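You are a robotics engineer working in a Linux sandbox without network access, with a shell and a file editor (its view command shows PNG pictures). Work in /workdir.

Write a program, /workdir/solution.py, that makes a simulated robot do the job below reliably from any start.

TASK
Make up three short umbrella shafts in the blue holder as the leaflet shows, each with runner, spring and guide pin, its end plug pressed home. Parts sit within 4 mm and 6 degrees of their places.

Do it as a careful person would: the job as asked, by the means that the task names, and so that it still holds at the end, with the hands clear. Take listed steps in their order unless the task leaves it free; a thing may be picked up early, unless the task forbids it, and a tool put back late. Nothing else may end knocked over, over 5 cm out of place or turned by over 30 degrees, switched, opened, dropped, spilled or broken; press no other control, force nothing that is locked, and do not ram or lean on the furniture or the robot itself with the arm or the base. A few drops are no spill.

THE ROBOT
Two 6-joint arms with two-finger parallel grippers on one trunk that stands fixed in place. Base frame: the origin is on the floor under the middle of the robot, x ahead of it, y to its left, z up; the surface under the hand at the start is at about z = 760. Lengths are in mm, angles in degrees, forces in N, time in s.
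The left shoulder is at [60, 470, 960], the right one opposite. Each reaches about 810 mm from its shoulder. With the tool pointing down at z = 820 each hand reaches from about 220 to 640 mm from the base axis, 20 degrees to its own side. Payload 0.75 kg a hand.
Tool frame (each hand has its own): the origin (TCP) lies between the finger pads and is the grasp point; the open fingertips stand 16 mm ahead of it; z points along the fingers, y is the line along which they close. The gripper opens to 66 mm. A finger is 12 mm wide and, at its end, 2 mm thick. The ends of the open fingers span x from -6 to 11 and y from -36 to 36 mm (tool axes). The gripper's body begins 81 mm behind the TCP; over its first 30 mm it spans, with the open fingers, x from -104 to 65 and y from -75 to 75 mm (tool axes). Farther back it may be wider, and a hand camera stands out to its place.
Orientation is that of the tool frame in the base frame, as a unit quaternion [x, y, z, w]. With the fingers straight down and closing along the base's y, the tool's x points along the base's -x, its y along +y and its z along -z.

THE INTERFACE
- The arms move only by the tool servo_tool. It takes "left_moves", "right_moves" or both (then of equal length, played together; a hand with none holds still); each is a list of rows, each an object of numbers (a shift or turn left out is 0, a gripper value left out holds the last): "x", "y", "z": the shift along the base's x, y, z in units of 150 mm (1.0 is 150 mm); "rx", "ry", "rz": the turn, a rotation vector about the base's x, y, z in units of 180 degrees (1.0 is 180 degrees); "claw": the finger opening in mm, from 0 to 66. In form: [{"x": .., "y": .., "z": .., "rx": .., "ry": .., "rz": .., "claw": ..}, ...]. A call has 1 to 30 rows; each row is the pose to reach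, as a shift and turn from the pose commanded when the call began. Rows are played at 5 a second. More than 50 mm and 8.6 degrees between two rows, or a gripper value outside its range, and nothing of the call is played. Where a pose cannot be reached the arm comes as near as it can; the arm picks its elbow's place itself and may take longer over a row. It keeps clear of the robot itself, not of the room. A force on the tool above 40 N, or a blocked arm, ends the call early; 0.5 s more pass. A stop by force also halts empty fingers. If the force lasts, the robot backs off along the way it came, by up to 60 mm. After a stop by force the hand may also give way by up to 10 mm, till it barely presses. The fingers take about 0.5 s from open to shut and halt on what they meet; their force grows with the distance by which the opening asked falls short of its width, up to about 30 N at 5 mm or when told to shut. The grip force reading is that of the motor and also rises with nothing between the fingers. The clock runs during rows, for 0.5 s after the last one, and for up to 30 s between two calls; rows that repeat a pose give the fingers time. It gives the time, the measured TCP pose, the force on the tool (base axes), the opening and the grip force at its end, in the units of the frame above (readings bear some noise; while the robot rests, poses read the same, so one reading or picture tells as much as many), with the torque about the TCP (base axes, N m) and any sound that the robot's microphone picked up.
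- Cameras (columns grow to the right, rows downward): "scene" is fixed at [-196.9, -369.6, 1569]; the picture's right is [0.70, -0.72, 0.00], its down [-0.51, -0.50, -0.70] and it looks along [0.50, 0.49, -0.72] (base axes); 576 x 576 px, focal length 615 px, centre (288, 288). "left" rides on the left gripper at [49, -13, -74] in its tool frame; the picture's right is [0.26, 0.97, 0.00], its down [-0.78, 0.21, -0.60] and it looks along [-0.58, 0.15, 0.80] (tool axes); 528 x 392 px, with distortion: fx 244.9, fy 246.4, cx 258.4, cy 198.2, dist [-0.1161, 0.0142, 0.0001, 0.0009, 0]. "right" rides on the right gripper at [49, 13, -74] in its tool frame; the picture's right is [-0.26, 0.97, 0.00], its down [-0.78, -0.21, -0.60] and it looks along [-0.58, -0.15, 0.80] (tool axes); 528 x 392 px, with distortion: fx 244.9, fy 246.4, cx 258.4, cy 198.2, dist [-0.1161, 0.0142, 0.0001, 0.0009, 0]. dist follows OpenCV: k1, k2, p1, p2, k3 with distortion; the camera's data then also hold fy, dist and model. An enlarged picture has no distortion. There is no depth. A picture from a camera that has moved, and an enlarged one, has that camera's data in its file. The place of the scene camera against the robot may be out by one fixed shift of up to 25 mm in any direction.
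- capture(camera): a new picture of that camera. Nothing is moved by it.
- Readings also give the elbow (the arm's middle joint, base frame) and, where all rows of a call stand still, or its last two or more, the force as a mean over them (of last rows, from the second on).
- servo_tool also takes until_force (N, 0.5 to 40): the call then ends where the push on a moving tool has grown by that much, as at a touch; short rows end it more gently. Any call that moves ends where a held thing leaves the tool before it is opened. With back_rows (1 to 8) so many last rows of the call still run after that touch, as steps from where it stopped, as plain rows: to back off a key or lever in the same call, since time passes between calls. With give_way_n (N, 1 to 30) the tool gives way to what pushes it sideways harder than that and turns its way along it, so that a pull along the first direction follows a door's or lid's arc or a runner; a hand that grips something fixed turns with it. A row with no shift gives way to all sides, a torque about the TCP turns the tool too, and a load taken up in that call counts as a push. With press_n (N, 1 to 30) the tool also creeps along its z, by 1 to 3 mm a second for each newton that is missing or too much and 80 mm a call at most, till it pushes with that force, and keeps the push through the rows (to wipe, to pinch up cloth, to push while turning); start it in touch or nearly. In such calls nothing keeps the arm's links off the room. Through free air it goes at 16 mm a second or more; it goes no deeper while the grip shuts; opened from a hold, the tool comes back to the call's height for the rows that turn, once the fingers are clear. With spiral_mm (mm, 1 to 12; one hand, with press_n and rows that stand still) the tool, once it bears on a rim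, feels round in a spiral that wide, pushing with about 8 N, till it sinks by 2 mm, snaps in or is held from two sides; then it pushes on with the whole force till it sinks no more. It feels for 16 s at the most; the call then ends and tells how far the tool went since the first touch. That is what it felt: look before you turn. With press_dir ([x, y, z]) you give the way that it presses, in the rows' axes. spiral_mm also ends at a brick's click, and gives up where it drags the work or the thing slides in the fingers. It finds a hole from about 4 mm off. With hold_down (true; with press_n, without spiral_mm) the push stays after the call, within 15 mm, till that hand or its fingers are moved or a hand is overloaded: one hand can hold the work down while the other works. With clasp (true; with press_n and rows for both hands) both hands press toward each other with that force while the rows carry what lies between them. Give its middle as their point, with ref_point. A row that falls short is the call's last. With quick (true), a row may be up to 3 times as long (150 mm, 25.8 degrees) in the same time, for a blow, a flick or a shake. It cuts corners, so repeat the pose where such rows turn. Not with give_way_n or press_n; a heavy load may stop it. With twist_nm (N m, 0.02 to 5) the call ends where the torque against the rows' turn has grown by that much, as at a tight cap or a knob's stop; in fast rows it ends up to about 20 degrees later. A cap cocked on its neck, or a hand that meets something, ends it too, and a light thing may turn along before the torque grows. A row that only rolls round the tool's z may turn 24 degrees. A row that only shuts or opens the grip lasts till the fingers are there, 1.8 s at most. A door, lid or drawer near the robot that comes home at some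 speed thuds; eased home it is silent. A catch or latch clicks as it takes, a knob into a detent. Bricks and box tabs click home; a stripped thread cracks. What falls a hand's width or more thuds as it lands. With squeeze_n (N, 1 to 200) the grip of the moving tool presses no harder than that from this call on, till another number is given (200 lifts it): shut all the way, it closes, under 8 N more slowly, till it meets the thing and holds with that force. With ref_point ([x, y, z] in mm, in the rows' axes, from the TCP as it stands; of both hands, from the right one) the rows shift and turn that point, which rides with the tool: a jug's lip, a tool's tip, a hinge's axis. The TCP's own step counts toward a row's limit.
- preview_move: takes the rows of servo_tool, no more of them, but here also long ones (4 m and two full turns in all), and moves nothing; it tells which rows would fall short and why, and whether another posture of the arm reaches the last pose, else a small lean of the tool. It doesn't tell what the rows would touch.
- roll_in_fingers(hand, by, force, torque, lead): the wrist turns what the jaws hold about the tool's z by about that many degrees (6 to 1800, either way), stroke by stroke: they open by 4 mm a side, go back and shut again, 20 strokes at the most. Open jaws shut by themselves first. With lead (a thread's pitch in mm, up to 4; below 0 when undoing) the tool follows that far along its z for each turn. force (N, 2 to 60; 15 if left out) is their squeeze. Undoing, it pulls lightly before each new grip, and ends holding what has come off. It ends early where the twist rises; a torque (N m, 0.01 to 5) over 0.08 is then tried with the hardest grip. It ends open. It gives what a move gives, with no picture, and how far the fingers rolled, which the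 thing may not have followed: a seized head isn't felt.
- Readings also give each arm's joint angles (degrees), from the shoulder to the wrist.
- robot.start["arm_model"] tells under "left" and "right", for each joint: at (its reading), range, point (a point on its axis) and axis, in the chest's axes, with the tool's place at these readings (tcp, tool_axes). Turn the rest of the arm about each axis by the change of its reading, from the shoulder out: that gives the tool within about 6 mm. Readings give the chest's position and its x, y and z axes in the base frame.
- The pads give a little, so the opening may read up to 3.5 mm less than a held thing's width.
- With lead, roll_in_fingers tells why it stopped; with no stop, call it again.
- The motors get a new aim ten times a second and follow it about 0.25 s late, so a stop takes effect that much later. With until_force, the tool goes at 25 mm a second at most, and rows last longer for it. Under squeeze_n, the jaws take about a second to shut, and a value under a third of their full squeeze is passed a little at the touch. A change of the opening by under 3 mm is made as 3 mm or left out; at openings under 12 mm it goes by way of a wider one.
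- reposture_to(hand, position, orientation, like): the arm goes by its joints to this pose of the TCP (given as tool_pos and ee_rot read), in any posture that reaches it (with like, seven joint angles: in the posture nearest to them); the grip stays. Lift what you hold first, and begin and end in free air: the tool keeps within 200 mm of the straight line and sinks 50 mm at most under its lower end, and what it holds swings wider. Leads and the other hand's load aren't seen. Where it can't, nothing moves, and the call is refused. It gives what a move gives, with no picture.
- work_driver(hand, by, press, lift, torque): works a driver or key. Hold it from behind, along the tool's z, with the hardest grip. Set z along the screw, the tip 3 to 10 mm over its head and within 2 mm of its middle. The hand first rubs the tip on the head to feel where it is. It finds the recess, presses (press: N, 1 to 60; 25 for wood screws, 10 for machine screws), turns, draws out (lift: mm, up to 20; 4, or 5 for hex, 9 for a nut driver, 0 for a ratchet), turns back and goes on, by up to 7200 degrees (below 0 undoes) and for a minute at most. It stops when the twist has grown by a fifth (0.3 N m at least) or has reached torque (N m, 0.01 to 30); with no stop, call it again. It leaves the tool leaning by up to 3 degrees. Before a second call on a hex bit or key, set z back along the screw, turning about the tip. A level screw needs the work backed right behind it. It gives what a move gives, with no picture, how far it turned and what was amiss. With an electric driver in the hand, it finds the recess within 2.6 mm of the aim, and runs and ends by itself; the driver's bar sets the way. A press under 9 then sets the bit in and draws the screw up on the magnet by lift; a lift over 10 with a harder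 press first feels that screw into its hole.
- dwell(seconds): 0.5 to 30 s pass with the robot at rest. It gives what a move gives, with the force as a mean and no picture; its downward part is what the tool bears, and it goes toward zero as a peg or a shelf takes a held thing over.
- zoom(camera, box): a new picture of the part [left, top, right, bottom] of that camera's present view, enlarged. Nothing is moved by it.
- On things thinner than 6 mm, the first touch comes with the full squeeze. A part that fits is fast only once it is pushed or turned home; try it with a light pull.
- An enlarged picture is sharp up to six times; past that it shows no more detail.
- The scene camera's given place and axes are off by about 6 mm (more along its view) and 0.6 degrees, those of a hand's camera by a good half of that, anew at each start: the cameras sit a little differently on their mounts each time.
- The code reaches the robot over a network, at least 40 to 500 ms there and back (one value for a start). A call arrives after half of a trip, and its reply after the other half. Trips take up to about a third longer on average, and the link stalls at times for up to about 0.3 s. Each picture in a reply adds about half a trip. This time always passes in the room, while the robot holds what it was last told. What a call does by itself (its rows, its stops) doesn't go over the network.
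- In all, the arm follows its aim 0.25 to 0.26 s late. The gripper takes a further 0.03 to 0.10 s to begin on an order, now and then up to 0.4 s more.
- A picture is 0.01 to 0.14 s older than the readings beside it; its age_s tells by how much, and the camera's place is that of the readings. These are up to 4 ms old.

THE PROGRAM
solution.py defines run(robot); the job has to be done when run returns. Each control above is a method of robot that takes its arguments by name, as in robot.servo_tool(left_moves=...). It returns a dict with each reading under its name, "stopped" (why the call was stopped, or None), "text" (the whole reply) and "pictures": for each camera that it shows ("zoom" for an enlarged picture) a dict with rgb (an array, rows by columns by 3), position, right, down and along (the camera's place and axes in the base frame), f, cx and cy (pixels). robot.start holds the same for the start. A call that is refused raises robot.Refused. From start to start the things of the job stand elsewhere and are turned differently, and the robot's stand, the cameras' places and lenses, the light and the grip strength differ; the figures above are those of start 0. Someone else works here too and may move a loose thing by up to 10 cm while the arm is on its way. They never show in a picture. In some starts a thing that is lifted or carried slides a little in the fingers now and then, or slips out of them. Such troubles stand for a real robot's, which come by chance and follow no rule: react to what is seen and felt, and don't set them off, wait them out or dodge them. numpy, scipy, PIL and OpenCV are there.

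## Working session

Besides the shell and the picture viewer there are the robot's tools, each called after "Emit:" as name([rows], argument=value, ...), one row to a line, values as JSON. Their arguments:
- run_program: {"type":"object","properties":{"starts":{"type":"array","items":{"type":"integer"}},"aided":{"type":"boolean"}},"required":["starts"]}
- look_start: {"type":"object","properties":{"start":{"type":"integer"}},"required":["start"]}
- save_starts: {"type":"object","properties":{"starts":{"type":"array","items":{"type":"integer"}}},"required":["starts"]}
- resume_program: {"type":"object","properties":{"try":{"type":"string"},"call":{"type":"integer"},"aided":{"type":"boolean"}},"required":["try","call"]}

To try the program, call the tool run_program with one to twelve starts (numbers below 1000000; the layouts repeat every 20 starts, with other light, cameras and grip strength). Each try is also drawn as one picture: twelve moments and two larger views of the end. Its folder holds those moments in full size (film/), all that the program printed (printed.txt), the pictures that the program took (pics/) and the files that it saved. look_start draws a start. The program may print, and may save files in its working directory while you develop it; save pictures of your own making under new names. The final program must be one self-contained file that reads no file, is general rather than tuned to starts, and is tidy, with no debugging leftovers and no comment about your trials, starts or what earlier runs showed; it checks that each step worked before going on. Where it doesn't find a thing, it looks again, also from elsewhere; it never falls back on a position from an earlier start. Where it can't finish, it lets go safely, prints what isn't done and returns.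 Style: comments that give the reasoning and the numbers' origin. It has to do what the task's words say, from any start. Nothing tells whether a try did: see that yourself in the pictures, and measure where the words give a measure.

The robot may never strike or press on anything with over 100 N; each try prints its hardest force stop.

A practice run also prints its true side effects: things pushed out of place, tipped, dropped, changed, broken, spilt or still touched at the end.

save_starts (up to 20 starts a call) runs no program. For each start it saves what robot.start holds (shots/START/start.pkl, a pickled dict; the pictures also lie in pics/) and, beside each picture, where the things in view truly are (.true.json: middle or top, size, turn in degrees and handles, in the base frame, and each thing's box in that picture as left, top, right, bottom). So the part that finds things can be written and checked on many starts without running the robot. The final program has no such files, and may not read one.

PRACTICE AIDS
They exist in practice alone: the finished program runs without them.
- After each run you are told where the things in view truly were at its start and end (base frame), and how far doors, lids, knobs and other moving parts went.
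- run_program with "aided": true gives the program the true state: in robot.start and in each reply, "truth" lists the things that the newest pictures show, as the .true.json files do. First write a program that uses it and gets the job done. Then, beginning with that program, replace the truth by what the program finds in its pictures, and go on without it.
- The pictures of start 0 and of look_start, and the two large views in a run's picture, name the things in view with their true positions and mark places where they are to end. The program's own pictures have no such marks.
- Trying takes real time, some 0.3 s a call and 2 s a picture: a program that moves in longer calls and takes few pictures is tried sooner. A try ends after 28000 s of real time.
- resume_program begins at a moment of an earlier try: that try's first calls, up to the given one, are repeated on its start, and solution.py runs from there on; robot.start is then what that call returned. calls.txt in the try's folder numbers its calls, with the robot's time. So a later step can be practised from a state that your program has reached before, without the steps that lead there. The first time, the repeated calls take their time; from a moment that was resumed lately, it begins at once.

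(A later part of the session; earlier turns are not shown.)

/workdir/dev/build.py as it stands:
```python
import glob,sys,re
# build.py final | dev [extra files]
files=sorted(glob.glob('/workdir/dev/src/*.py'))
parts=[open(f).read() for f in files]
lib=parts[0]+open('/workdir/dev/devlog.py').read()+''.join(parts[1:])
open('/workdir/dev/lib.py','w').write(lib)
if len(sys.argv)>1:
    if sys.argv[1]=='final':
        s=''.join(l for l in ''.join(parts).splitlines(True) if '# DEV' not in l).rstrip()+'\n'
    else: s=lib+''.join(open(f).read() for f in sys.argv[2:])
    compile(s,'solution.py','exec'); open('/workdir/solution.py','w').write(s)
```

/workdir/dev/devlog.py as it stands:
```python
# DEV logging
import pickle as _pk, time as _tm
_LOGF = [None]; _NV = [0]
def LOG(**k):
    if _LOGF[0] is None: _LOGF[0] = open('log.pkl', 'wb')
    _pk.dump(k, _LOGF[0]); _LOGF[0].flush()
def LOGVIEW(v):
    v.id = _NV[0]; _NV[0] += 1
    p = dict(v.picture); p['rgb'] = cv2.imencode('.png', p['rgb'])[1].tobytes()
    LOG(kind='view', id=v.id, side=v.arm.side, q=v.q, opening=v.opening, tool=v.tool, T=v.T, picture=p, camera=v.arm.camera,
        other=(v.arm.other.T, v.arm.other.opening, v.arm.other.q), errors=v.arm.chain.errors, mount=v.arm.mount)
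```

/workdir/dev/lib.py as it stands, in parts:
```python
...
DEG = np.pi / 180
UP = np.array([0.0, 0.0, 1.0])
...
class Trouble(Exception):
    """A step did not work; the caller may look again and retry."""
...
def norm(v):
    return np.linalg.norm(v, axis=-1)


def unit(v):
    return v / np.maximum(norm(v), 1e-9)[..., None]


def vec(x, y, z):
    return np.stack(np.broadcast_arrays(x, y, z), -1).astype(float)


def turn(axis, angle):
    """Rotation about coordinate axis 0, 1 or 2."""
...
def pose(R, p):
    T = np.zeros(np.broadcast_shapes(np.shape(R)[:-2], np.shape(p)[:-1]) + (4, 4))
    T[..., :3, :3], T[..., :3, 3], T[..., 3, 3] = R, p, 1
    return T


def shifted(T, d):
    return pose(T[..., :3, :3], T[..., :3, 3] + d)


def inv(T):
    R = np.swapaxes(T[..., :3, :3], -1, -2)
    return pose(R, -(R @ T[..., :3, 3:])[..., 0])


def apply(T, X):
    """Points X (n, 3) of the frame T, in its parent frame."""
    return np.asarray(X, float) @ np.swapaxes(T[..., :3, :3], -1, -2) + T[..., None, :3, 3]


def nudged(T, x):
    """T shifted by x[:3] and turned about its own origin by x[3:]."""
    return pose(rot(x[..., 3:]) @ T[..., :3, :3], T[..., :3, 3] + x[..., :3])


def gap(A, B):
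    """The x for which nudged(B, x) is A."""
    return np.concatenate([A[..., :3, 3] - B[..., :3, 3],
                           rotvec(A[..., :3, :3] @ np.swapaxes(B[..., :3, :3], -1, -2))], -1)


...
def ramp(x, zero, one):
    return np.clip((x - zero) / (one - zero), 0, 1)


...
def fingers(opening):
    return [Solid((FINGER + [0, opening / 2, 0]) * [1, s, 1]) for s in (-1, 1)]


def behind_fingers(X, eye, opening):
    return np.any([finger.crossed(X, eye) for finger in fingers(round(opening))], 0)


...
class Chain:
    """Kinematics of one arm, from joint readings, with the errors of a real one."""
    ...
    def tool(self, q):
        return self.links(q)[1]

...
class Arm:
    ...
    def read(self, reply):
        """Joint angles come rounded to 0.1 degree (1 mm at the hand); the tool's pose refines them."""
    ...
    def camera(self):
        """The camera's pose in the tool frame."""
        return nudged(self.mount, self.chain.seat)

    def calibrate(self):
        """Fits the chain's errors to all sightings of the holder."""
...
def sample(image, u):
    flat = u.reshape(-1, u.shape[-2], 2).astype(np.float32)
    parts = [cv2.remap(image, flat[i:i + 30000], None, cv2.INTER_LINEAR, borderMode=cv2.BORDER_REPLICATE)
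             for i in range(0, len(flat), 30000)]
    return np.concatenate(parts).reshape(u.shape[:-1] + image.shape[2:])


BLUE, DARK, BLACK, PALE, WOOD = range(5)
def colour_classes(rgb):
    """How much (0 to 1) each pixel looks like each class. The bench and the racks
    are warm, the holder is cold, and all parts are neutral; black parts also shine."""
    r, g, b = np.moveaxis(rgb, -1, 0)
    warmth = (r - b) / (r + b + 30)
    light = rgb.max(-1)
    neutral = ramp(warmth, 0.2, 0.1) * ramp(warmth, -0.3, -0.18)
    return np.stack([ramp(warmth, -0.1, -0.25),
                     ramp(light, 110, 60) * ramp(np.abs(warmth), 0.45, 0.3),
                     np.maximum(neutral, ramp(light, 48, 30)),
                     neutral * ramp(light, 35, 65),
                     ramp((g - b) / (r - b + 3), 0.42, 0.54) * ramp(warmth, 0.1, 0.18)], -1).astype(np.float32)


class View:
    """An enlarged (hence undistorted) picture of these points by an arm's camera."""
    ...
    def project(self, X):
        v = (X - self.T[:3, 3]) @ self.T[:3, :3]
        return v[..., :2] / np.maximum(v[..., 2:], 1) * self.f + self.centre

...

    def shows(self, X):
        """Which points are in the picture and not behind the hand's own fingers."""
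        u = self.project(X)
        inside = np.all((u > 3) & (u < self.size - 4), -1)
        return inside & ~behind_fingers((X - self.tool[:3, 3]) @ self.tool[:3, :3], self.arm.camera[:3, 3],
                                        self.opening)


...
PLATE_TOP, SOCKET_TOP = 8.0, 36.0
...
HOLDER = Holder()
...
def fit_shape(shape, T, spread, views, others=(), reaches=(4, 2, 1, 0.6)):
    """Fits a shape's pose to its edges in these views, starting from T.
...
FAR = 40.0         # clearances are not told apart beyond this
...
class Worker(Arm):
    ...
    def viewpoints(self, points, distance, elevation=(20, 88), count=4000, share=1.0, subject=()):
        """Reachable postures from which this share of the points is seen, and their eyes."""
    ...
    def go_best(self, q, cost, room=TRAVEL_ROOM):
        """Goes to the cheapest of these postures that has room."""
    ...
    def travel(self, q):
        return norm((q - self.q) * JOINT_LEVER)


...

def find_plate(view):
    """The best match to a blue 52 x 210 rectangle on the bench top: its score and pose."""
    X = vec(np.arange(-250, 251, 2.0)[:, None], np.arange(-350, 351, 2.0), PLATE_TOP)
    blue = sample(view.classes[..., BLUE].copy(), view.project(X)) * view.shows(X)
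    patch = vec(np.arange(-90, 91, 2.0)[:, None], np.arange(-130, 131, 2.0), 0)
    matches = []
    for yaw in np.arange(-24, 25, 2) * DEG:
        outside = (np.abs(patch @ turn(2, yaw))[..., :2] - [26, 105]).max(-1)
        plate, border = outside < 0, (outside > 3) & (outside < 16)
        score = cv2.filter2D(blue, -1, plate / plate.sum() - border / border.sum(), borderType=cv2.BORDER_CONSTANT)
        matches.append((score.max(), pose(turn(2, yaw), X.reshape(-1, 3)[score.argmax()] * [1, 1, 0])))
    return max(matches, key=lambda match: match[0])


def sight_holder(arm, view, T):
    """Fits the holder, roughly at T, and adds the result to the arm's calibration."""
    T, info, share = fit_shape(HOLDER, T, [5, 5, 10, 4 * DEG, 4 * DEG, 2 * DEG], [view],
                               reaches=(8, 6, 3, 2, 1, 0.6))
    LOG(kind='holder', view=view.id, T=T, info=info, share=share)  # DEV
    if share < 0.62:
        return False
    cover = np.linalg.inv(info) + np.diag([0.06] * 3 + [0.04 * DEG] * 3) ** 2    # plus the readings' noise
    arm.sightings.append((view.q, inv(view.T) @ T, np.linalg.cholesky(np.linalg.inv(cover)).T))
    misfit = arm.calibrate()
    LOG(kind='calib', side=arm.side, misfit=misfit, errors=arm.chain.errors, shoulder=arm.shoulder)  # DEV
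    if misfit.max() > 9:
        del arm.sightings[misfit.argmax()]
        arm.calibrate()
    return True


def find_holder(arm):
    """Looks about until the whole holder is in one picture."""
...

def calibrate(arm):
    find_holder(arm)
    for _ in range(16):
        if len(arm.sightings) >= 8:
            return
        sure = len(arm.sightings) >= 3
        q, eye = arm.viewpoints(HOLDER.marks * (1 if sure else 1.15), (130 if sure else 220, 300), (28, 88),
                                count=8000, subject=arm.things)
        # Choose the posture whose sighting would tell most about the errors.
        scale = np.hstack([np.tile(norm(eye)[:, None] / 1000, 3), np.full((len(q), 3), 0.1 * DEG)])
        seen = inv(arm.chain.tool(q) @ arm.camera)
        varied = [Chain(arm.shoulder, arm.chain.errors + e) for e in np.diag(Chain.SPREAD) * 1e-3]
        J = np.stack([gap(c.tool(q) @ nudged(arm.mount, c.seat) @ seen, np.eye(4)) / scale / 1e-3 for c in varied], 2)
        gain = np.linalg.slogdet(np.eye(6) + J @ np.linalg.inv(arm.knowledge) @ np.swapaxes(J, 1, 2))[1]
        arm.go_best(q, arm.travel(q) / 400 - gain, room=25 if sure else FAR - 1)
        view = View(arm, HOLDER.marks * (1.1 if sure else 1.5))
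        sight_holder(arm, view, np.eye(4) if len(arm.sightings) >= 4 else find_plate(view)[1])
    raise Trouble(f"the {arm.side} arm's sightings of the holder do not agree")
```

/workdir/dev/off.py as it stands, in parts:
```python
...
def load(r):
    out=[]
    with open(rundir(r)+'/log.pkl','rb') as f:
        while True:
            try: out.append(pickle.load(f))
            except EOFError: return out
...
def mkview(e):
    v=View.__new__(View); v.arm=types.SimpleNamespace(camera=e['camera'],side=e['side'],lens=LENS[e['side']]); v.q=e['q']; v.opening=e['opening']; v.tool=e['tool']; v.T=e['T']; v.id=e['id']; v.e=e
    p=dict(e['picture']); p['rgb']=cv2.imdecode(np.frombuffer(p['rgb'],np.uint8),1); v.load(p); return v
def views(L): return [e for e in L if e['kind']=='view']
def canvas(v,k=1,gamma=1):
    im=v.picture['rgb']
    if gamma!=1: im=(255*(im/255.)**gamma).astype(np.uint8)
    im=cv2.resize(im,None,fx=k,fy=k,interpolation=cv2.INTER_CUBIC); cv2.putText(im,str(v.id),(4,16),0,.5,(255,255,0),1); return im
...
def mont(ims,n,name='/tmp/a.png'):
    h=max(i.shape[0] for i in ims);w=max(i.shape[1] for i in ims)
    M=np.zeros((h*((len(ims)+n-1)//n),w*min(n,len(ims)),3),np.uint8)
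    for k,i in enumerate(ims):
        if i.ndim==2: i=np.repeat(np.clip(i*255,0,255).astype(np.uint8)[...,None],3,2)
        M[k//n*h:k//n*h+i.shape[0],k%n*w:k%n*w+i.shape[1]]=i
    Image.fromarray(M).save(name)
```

View /tmp/a.png

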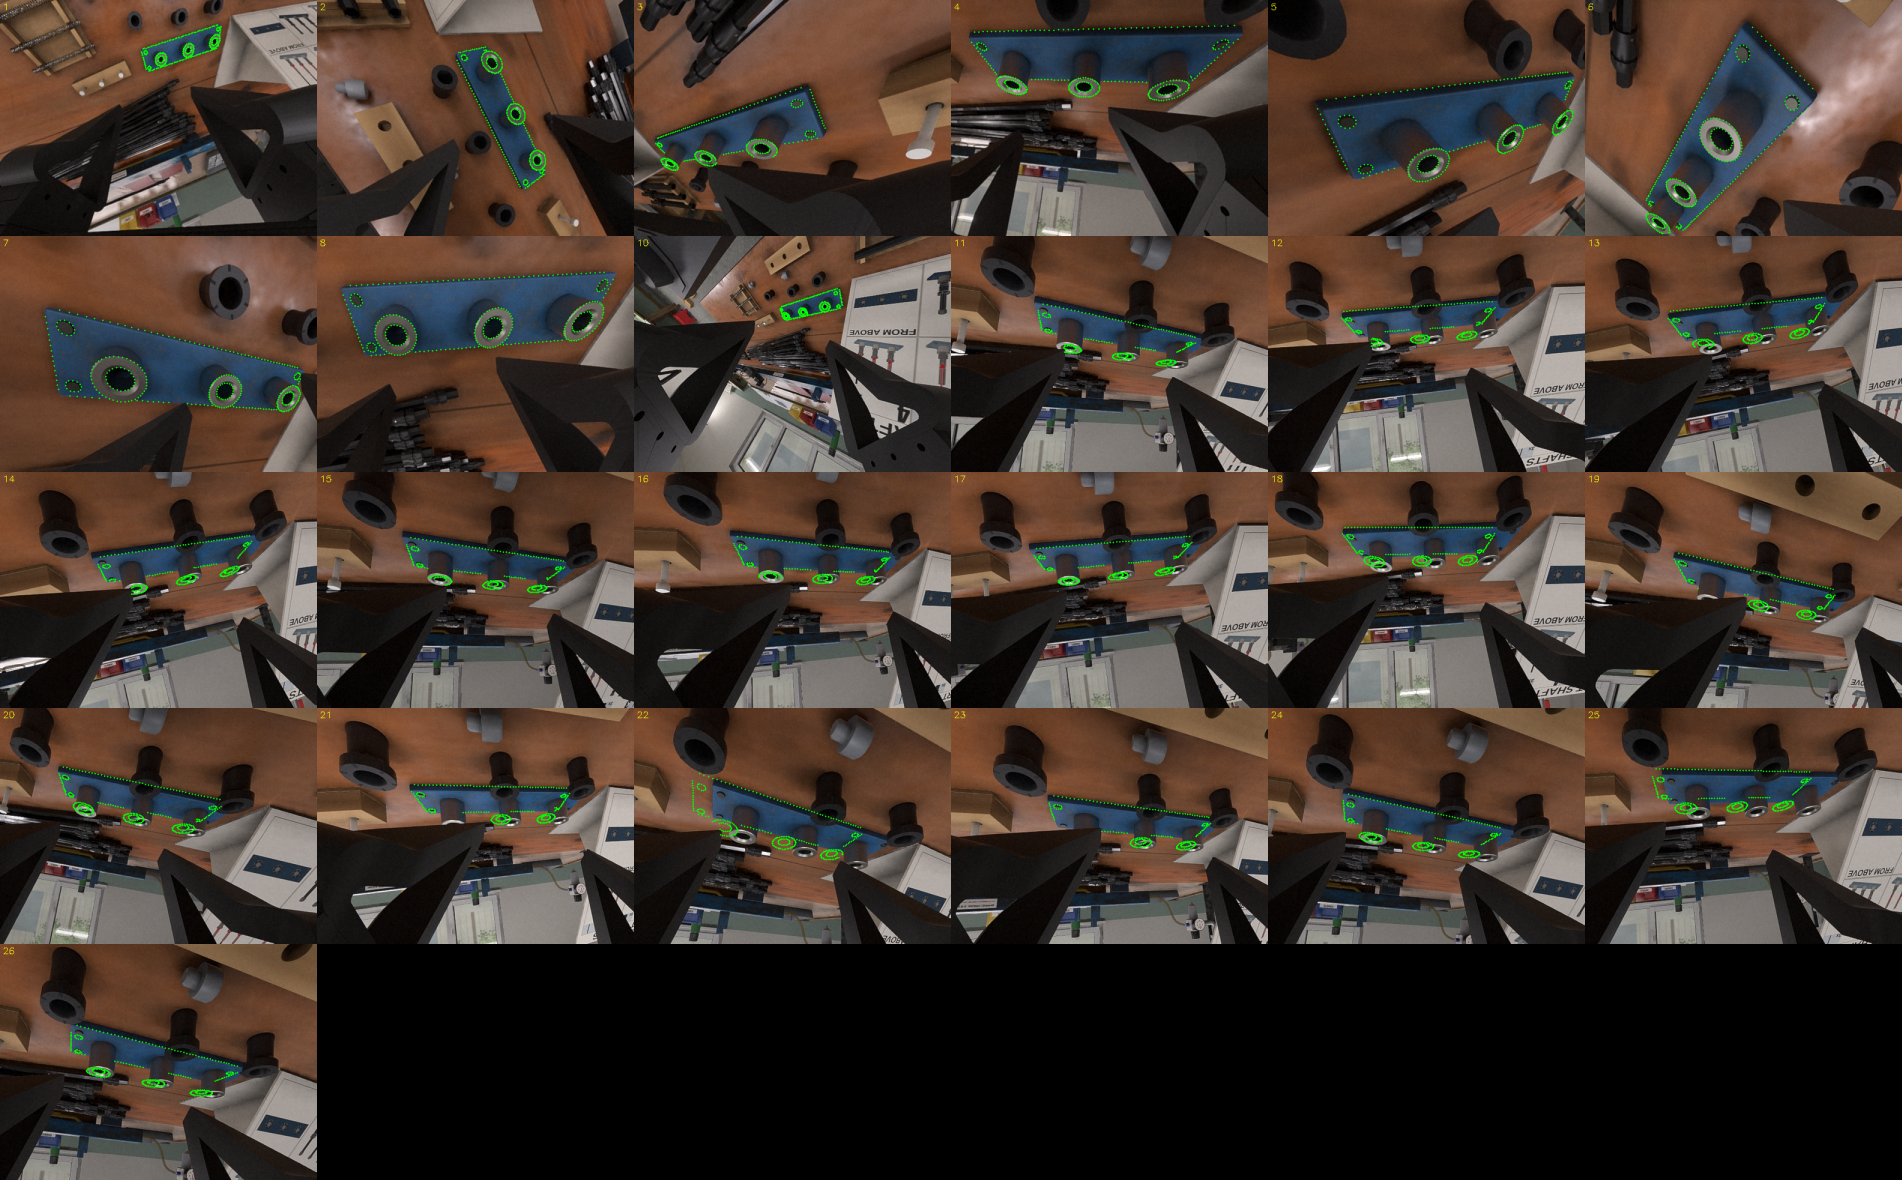

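```bash
cd /workdir/dev; cat > ed.py <<'E'
def sub(p,*pairs):
    p='/workdir/dev/'+p if '/' in p or p.startswith('x') or p.startswith('t') else __import__('glob').glob('/workdir/dev/src/'+p+'*')[0]
    s=open(p).read()
    for a,b in zip(pairs[::2],pairs[1::2]):
        assert s.count(a)==1,(p,s.count(a),a)
        s=s.replace(a,b)
    open(p,'w').write(s)
def cut(p,a,b,new):
    p=__import__('glob').glob('/workdir/dev/src/'+p+'*')[0]; s=open(p).read()
    assert s.count(a)==1,(p,s.count(a),a)
    i=s.index(a); j=s.index(b,i+1) if b else len(s)
    open(p,'w').write(s[:i]+new+s[j:])
E
python3 - <<'E'
from ed import *
sub('30',"(g - b) / (r - b + 3)","(g - b) / np.maximum(r - b + 3, 1)")
cut('45','def find_plate','def sight_holder','''def find_plate(view):
    """The best match to a blue 52 x 210 rectangle near the bench top: its score and pose."""
    patch = vec(np.arange(-90, 91, 2.0)[:, None], np.arange(-130, 131, 2.0), 0)
    matches = []
    for height in np.arange(-36, 37, 12):
        X = vec(np.arange(-220, 221, 2.0)[:, None], np.arange(-330, 331, 2.0), height)
        top = X + PLATE_TOP * UP
        blue = sample(view.classes[..., BLUE].copy(), view.project(top)) * view.frames(top)
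        for yaw in np.arange(-20, 21, 2) * DEG:
            outside = (np.abs(patch @ turn(2, yaw))[..., :2] - [26, 105]).max(-1)
            plate, border = outside < 0, (outside > 3) & (outside < 16)
            score = cv2.filter2D(blue, -1, plate / plate.sum() - border / border.sum(),
                                 borderType=cv2.BORDER_CONSTANT)
            matches.append((score.max(), pose(turn(2, yaw), X.reshape(-1, 3)[score.argmax()])))
    return max(matches, key=lambda match: match[0])


''')
cut('45','def calibrate(arm)',None,'''def calibrate(arm):
    find_holder(arm)
    tried = [arm.q]
    for _ in range(16):
        if len(arm.sightings) >= 9:
            return
        # Until four sightings are in, the hand may be centimetres off, so it stays high.
        sure = len(arm.sightings) >= 4
        distance, elevation = ((130, 280), (33, 88)) if sure else ((240, 320), (52, 88))
        q, eye = arm.viewpoints(HOLDER.marks * (1 if sure else 1.15), distance, elevation, count=8000,
                                subject=arm.things)
        # Choose the posture whose sighting would tell most about the errors.
        scale = np.hstack([np.tile(norm(eye)[:, None] / 1000, 3), np.full((len(q), 3), 0.1 * DEG)])
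        seen = inv(arm.chain.tool(q) @ arm.camera)
        varied = [Chain(arm.shoulder, arm.chain.errors + e) for e in np.diag(Chain.SPREAD) * 1e-3]
        J = np.stack([gap(c.tool(q) @ nudged(arm.mount, c.seat) @ seen, np.eye(4)) / scale / 1e-3 for c in varied], 2)
        gain = np.linalg.slogdet(np.eye(6) + J @ np.linalg.inv(arm.knowledge) @ np.swapaxes(J, 1, 2))[1]
        fresh = ramp(norm(q[:, None] - np.array(tried)).min(1), 0, 50 * DEG)
        arm.go_best(q, arm.travel(q) / 400 - gain * fresh, room=25 if sure else FAR - 1)
        tried.append(arm.q)
        view = View(arm, HOLDER.marks * (1.1 if sure else 1.5))
        sight_holder(arm, view, np.eye(4) if sure else find_plate(view)[1])
    raise Trouble(f"the {arm.side} arm's sightings of the holder do not agree")


''')
cut('30','    def shows(self, X):',None,'''    def frames(self, X):
        u = self.project(X)
        return np.all((u > 3) & (u < self.size - 4), -1)

    def shows(self, X):
        """Which points are in the picture and not behind the hand's own fingers."""
        local = (X - self.tool[:3, 3]) @ self.tool[:3, :3]
        return self.frames(X) & ~behind_fingers(local, self.arm.camera[:3, 3], self.opening)


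''')
sub('45','''    T, info, share = fit_shape(HOLDER, T, [5, 5, 10, 4 * DEG, 4 * DEG, 2 * DEG], [view],
                               reaches=(8, 6, 3, 2, 1, 0.6))''','''    # Its distance is the least certain, so the fit starts from three.
    sight = unit(T[:3, 3] - view.T[:3, 3])
    T, info, share = max((fit_shape(HOLDER, shifted(T, sight * d), [7, 7, 10, 4 * DEG, 4 * DEG, 2 * DEG], [view],
                                    reaches=(8, 6, 3, 2, 1, 0.6)) for d in (-10, 0, 10)), key=lambda fit: fit[2])''')
E
python3 build.py dev x1.py
```

```text
(no output)
```

Emit:
run_program(starts=[0,2], aided=true)

```text
start 0: the program ran to its end; ended at 572 s after 202 calls; force stops 0; side effects: none; picture: runs/006_start0/film.png
truly, at the start (base frame, mm): short shaft middle [266.0, 257.0, 780.0], turned -4.0 degrees; wide runner middle [348.0, 98.0, 776.0], turned 176.0 degrees; short spring middle [283.0, -237.0, 780.0], turned 5.0 degrees; white guide pin middle [411.0, -139.0, 790.0], turned -84.0 degrees; short shaft middle [303.0, 254.0, 780.0], turned -4.0 degrees; wide runner middle [349.0, 17.0, 776.0], turned 81.0 degrees; short spring middle [320.0, -233.0, 780.0], turned 5.0 degrees; white guide pin middle [416.0, -183.0, 790.0], turned -84.0 degrees; short shaft middle [340.0, 252.0, 780.0], turned -4.0 degrees; wide runner middle [334.0, -77.0, 776.0], turned -177.0 degrees; short spring middle [357.0, -230.0, 780.0], turned 5.0 degrees; white guide pin middle [420.0, -228.0, 790.0], turned -84.0 degrees; grey end plug middle [264.0, 119.0, 769.0], turned 133.0 degrees; grey end plug middle [308.0, 3.0, 769.0], turned -171.0 degrees; grey end plug middle [282.0, -138.0, 769.0], turned -179.0 degrees; wooden plug block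 middle [272.0, 30.0, 768.0], turned -90.0 degrees
truly, at the end (base frame, mm): short shaft middle [266.0, 257.0, 780.0], turned -4.0 degrees; wide runner middle [348.0, 98.0, 776.0], turned 176.0 degrees; short spring middle [283.0, -237.0, 780.0], turned 5.0 degrees; white guide pin middle [411.0, -139.0, 790.0], turned -84.0 degrees; short shaft middle [303.0, 254.0, 780.0], turned -4.0 degrees; wide runner middle [349.0, 17.0, 776.0], turned 81.0 degrees; short spring middle [320.0, -233.0, 780.0], turned 5.0 degrees; white guide pin middle [416.0, -183.0, 790.0], turned -84.0 degrees; short shaft middle [340.0, 252.0, 780.0], turned -4.0 degrees; wide runner middle [280.0, -99.0, 776.0], turned -176.0 degrees; short spring middle [357.0, -230.0, 780.0], turned 5.0 degrees; white guide pin middle [420.0, -228.0, 790.0], turned -84.0 degrees; grey end plug middle [264.0, 119.0, 769.0], turned 133.0 degrees; grey end plug middle [308.0, 3.0, 769.0], turned -171.0 degrees; grey end plug middle [282.0, -138.0, 769.0], turned -179.0 degrees; wooden plug block middle [272.0, 30.0, 768.0], turned -90.0 degrees
left [4.8 3.1 1.6 0.6 1.6 1.3 2.1 2.8 2.3] [11.8  6.  -1.7] [-0.1   0.08  0.81 -0.15 -0.3  -2.92  0.73 -0.89  0.    0.01  0.1   0.13
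 -0.09  0.  ] [ 0.5  0.6 -0.6 -1.5 -0.4] [0.15 0.43 0.01]
right [4.5 2.8 2.9 1.5 1.8 1.5 2.  1.2 1.5] [  8.7 -32.    3.5] [ 0.04  0.34 -0.52  0.13 -0.32  1.44 -1.96  0.76 -0.   -0.01 -0.01  0.2
  0.14 -0.  ] [ 0.4  1.1  1.9  2.2 -4.2] [ 0.41  0.19 -0.01]
time 93.75201201438904
946.0319941199529 [-349.55078167  443.93403771  201.81798079] [-361.33883079 -502.02303609  203.48840519]
STOP t: 426.4
left_tool_pos: [386.1, 381.5, 1109.6]
left_ee_rot: [0.123, 0.971, -0.039, 0.201]
left_force: [4.8, -1.2, 3.1]
left_torque: [0.12, 0.18, 0.04]
left_opening: 66.0
left_finger_force: 0.0
left_joint angles: [14.3, -18.8, 0.0, 103.2, 1.6, 72.1, -0.4]
left_elbow: [21.0, 479.9, 1263.0]
right_tool_pos: [264.7, -157.8, 863.4]
right_ee_rot: [-0.016, 0.836, -0.099, 0.539]
right_force: [0.2, 2.6, 2.9]
right_torque: [-0.05, -0.08, -0.15]
right_opening: 66.0
right_finger_force: 0.0
right_joint angles: [86.0, 26.9, 0.0, 122.2, -73.1, 72.6, 136.1]
right_elbow: [73.0, -281.9, 1200.8]
right hand out of reach, approached as far as the arm can: row 26 (row 26: the arm would meet the robot's body; short by 6.0 mm and 2.0 degrees)
right joints allow a turn about the tool's z of: [40.0, -30.0]
chest position: [-0.1, -0.1, 960.1]
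chest axes: [[1.0, 0.0, 0.0], [0.0, 1.0, 0.0], [0.0, 0.0, 1.0]]
plug the right arm was stopped on its way
STOP t: 448.3
left_tool_pos: [386.1, 381.6, 1109.6]
left_ee_rot: [0.123, 0.971, -0.039, 0.201]
left_force: [5.8, -2.4, 3.8]
left_torque: [0.1, 0.18, 0.0]
left_opening: 66.0
left_finger_force: 0.1
left_joint angles: [14.3, -18.9, 0.0, 103.2, 1.6, 72.1, -0.4]
left_elbow: [21.0, 479.9, 1263.0]
right_tool_pos: [288.4, 18.9, 836.6]
right_ee_rot: [-0.121, 0.851, -0.019, 0.51]
right_force: [1.1, 2.1, 2.8]
right_torque: [-0.06, 0.01, -0.19]
right_opening: 66.0
right_finger_force: 0.0
right_joint angles: [83.5, 44.2, 0.0, 88.1, -75.2, 62.5, 115.1]
right_elbow: [89.0, -219.9, 1134.0]
right hand out of reach, approached as far as the arm can: row 15 (row 15: the arm would meet the robot's body; short by 3.0 mm and 1.0 degrees)
right joints allow a turn about the tool's z of: [40.0, -20.0]
chest position: [-0.1, -0.1, 960.1]
chest axes: [[1.0, 0.0, 0.0], [0.0, 1.0, 0.0], [0.0, 0.0, 1.0]]
plug the right arm was stopped on its way
time 296.6617703437805

start 2: the program ran to its end; ended at 478 s after 202 calls; force stops 0; side effects: none; picture: runs/006_start2/film.png
truly, at the start (base frame, mm): short shaft middle [357.0, 220.0, 780.0], turned 1.0 degrees; wide runner middle [425.0, 31.0, 776.0], turned -107.0 degrees; short spring middle [370.0, -222.0, 780.0], turned -12.0 degrees; white guide pin middle [511.0, -190.0, 790.0], turned -85.0 degrees; short shaft middle [394.0, 221.0, 780.0], turned 1.0 degrees; wide runner middle [455.0, -57.0, 776.0], turned 64.0 degrees; short spring middle [407.0, -230.0, 780.0], turned -12.0 degrees; white guide pin middle [514.0, -234.0, 790.0], turned -85.0 degrees; short shaft middle [431.0, 221.0, 780.0], turned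 1.0 degrees; wide runner middle [371.0, -126.0, 776.0], turned 81.0 degrees; short spring middle [443.0, -237.0, 780.0], turned -12.0 degrees; white guide pin middle [518.0, -279.0, 790.0], turned -85.0 degrees; grey end plug middle [404.0, 83.0, 769.0], turned 176.0 degrees; grey end plug middle [372.0, -20.0, 778.0], turned -90.0 degrees; grey end plug middle [418.0, -128.0, 769.0], turned -164.0 degrees; wooden shaft rest middle [394.0, 221.0, 771.0], turned -89.0 degrees
truly, at the end (base frame, mm): short shaft middle [357.0, 220.0, 780.0], turned 1.0 degrees; wide runner middle [425.0, 31.0, 776.0], turned -107.0 degrees; short spring middle [370.0, -222.0, 780.0], turned -12.0 degrees; white guide pin middle [511.0, -190.0, 790.0], turned -85.0 degrees; short shaft middle [394.0, 221.0, 780.0], turned 1.0 degrees; wide runner middle [455.0, -57.0, 776.0], turned 64.0 degrees; short spring middle [407.0, -230.0, 780.0], turned -12.0 degrees; white guide pin middle [514.0, -234.0, 790.0], turned -85.0 degrees; short shaft middle [431.0, 221.0, 780.0], turned 1.0 degrees; wide runner middle [371.0, -126.0, 776.0], turned 81.0 degrees; short spring middle [443.0, -237.0, 780.0], turned -12.0 degrees; white guide pin middle [518.0, -279.0, 790.0], turned -85.0 degrees; grey end plug middle [404.0, 83.0, 769.0], turned 176.0 degrees; grey end plug middle [372.0, -20.0, 778.0], turned -90.0 degrees; grey end plug middle [418.0, -128.0, 769.0], turned -164.0 degrees; wooden plug block middle [372.0, -20.0, 768.0], turned -90.0 degrees
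left [1.3 2.7 2.2 1.5 2.4 1.7 3.1 5.  3.1] [ 6.1 -3.   0.8] [-0.05  0.27 -0.14  0.06 -0.07  0.87  1.24  3.26  0.   -0.03  0.14 -0.07
 -0.14  0.  ] [ 1.1  0.4  4.9 -0.7  0.9] [0.09 0.11 0.05]
right [1.3 2.1 3.  2.6 2.  2.2 2.  2.4 1.8] [-82.9  23.5   2.3] [-0.23  0.07  0.87  0.02  0.02 -3.25  0.43 -1.48  0.    0.03 -0.09  0.02
  0.2  -0.  ] [-0.2  1.2  0.7  2.8 -2.1] [ 0.02  0.41 -0.06]
time 91.18035173416138
937.0620089993466 [-446.85286399  490.57719159  203.16885816] [-452.9169672  -446.46483607  202.34802327]
time 275.920450925827
```

```bash
cd /workdir/dev; cat >> off.py <<'E'
def rundir(r):
    r=str(r).split('_'); return sorted(glob.glob(f'/workdir/runs/{int(r[0]):03d}_start'+(r[1] if len(r)>1 else '*')))[0]
def tagged(L,*tags):
    V={e['id']:e for e in views(L)}; return [mkview(V[e['view']]) for e in L if e['kind']=='tag' and e['tag'] in tags]
def small(im,k): return cv2.resize(im,None,fx=k,fy=k,interpolation=cv2.INTER_AREA)
E
python3 - <<'E'
from off import *
L=load('6_0')
mont([canvas(v,1,.6)[::-1,::-1] for v in tagged(L,'hand')],4)
mont([canvas(v,1,.6)[::-1,::-1] for v in tagged(L,'finger','tip')],4,'/tmp/b.png')
E
```

```text
(no output)
```

View /tmp/a.png

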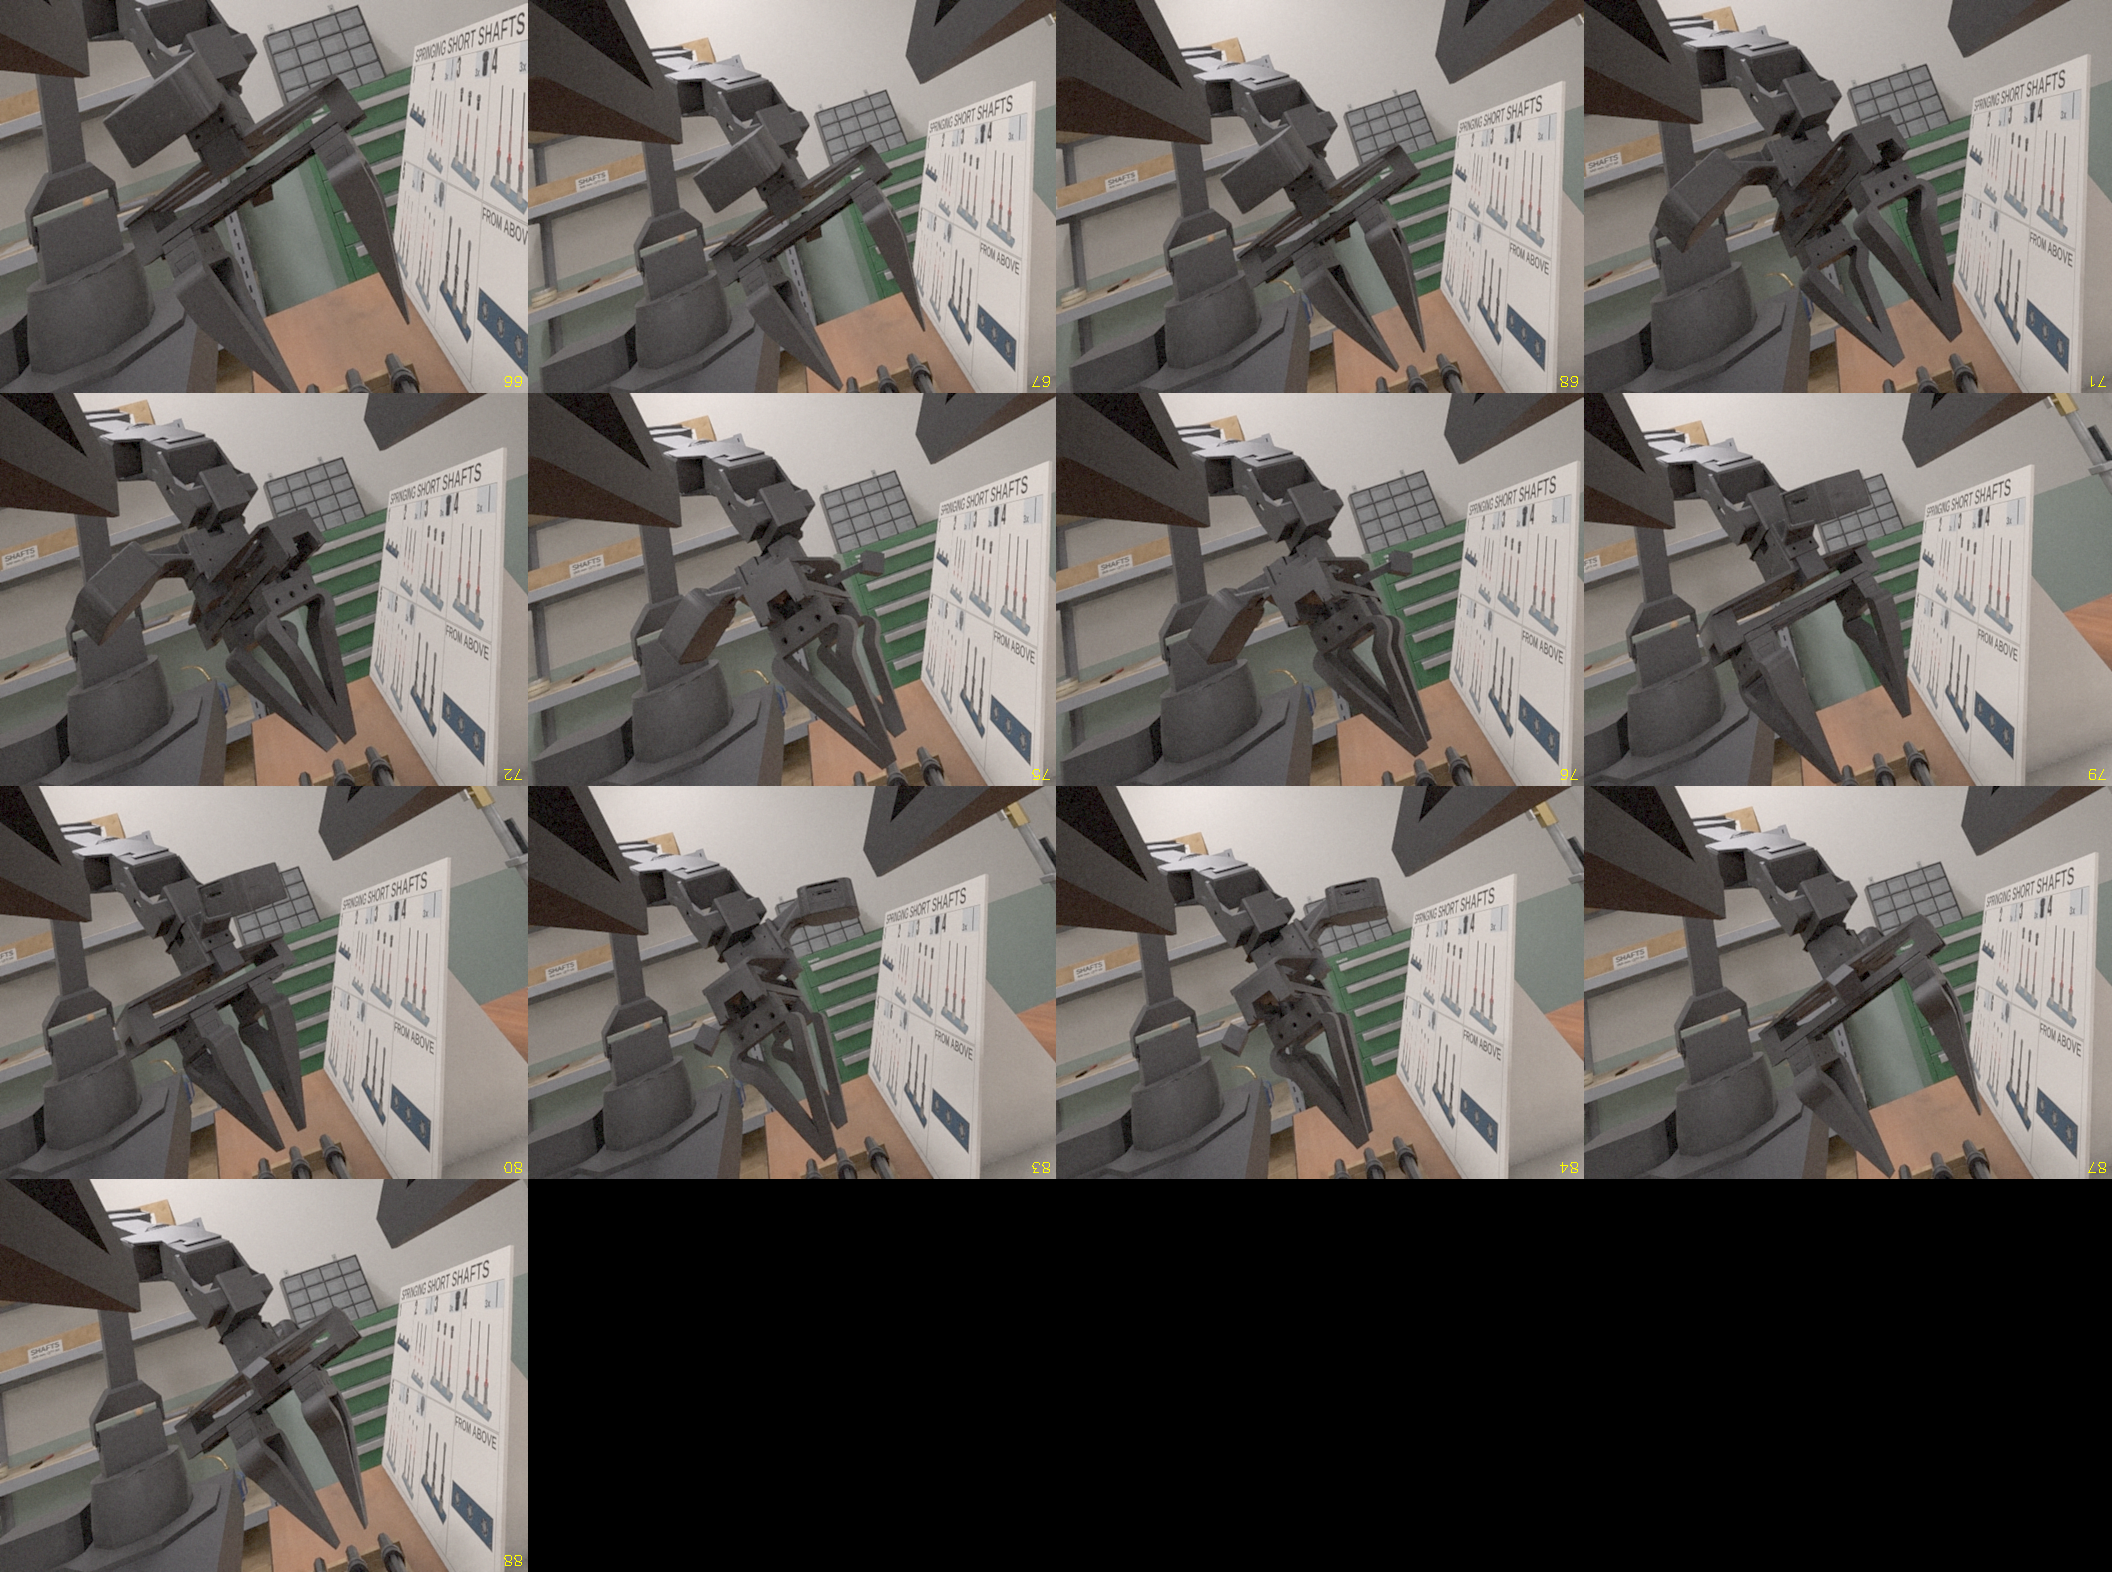

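View /tmp/b.png

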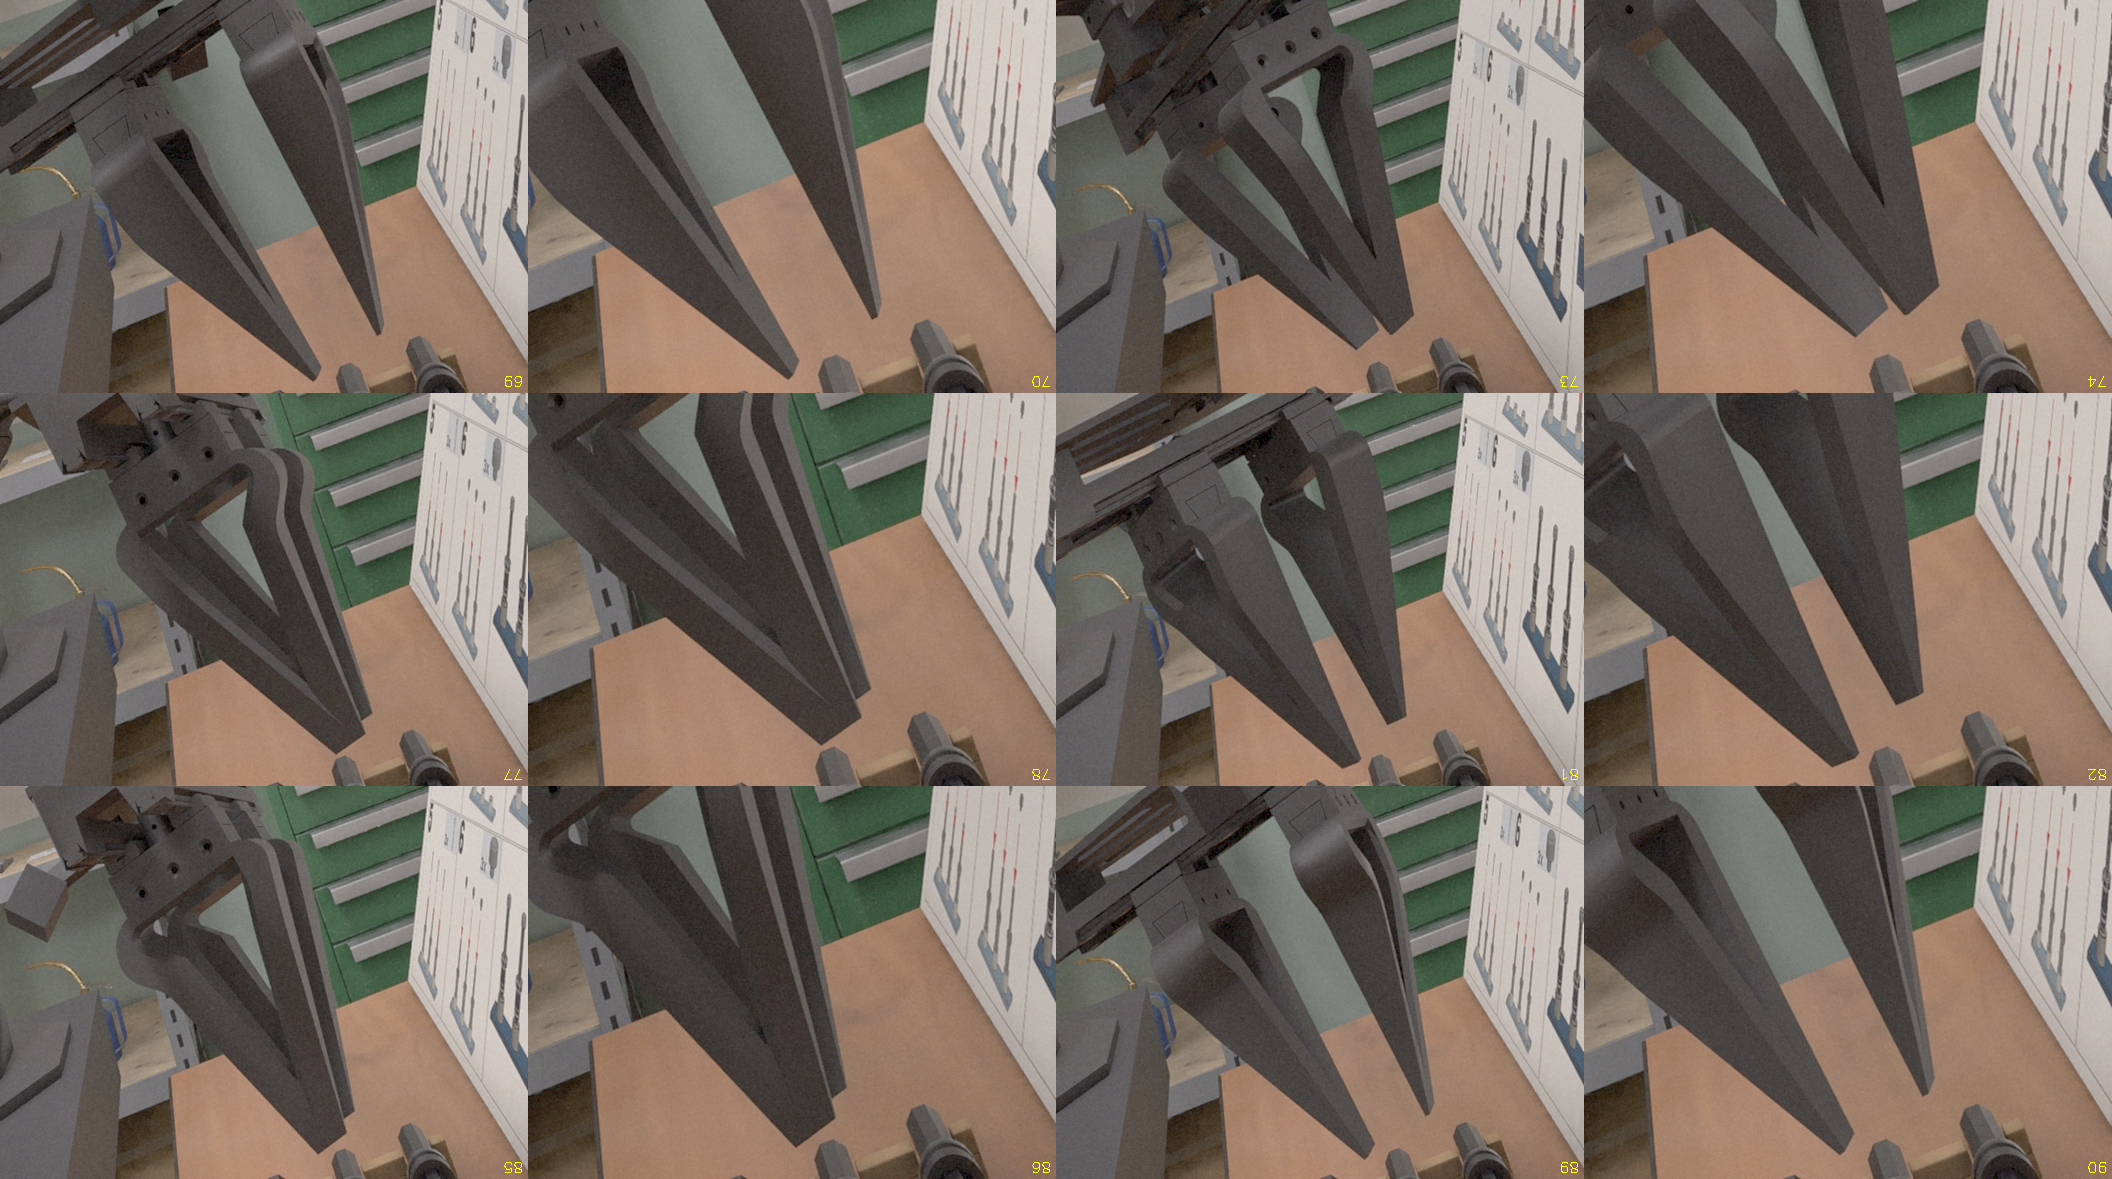

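```bash
cd /workdir/dev; cat >> off.py <<'E'
def rect(v,T,ax,val,ur,vr,k,step=10,gamma=.6):
    """rectify on plane axis ax=val of frame T; u,v = the remaining axes"""
    o=[i for i in range(3) if i!=ax]
    us=np.arange(ur[0]*k,ur[1]*k,np.sign(ur[1]-ur[0]))/k; vs=np.arange(vr[0]*k,vr[1]*k,np.sign(vr[1]-vr[0]))/k
    X=np.zeros((len(vs),len(us),3)); X[...,ax]=val; X[...,o[0]]=us; X[...,o[1]]=vs[:,None]
    X=X@T[:3,:3].T+T[:3,3]
    im=sample(v.picture['rgb'].astype(np.float32),v.project(X))*v.frames(X)[...,None]; im=(255*(im/255)**gamma).astype(np.uint8).copy()
    for i,u in enumerate(us):
        if abs(u/step-round(u/step))<1e-6: im[::4,i]=(0,255,255) if u else (255,0,0); cv2.putText(im,'%g'%u,(i-8,12),0,.35,(255,255,0),1)
    for i,u in enumerate(vs):
        if abs(u/step-round(u/step))<1e-6: im[i,::4]=(0,255,255) if u else (255,0,0); cv2.putText(im,'%g'%u,(0,i+3),0,.35,(255,255,0),1)
    return im
E
python3 - <<'E'
from off import *
L=load('6_0'); V=views(L)
ims=[]
for i,ax,val in ((77,1,None),(85,1,None),(69,0,0),(89,0,0)):
    v=mkview(V[i]); T,op,_=V[i]['other']; eye=apply(inv(T),[v.T[:3,3]])[0]; print(i,op,eye)
    if val is None: val=np.sign(eye[1])*(op/2+2)
    ims.append(rect(v,T,ax,val,(-50,50),(-100,25),5))
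mont(ims,4)
ims=[]
for i,ax,val in ((75,1,0),(83,1,0),(67,0,0),(87,0,0)):
    v=mkview(V[i]); T,op,_=V[i]['other']; eye=apply(inv(T),[v.T[:3,3]])[0]; print(i,op,eye)
    ims.append(rect(v,T,ax,val,(-130,110),(-290,30),2,20))
mont(ims,4,'/tmp/b.png')
E
```

```text
77 19.8 [ 73.47 320.58 -25.74]
85 20.3 [ -72.63 -317.91  -25.85]
69 20.6 [-321.4    79.17  -30.91]
89 20.3 [ 314.88 -101.16  -31.42]
75 66.0 [ 72.41 320.91 -25.81]
83 65.8 [ -72.58 -317.92  -25.85]
67 66.0 [-322.44   78.02  -30.55]
87 66.0 [ 314.52 -100.98  -30.83]
```

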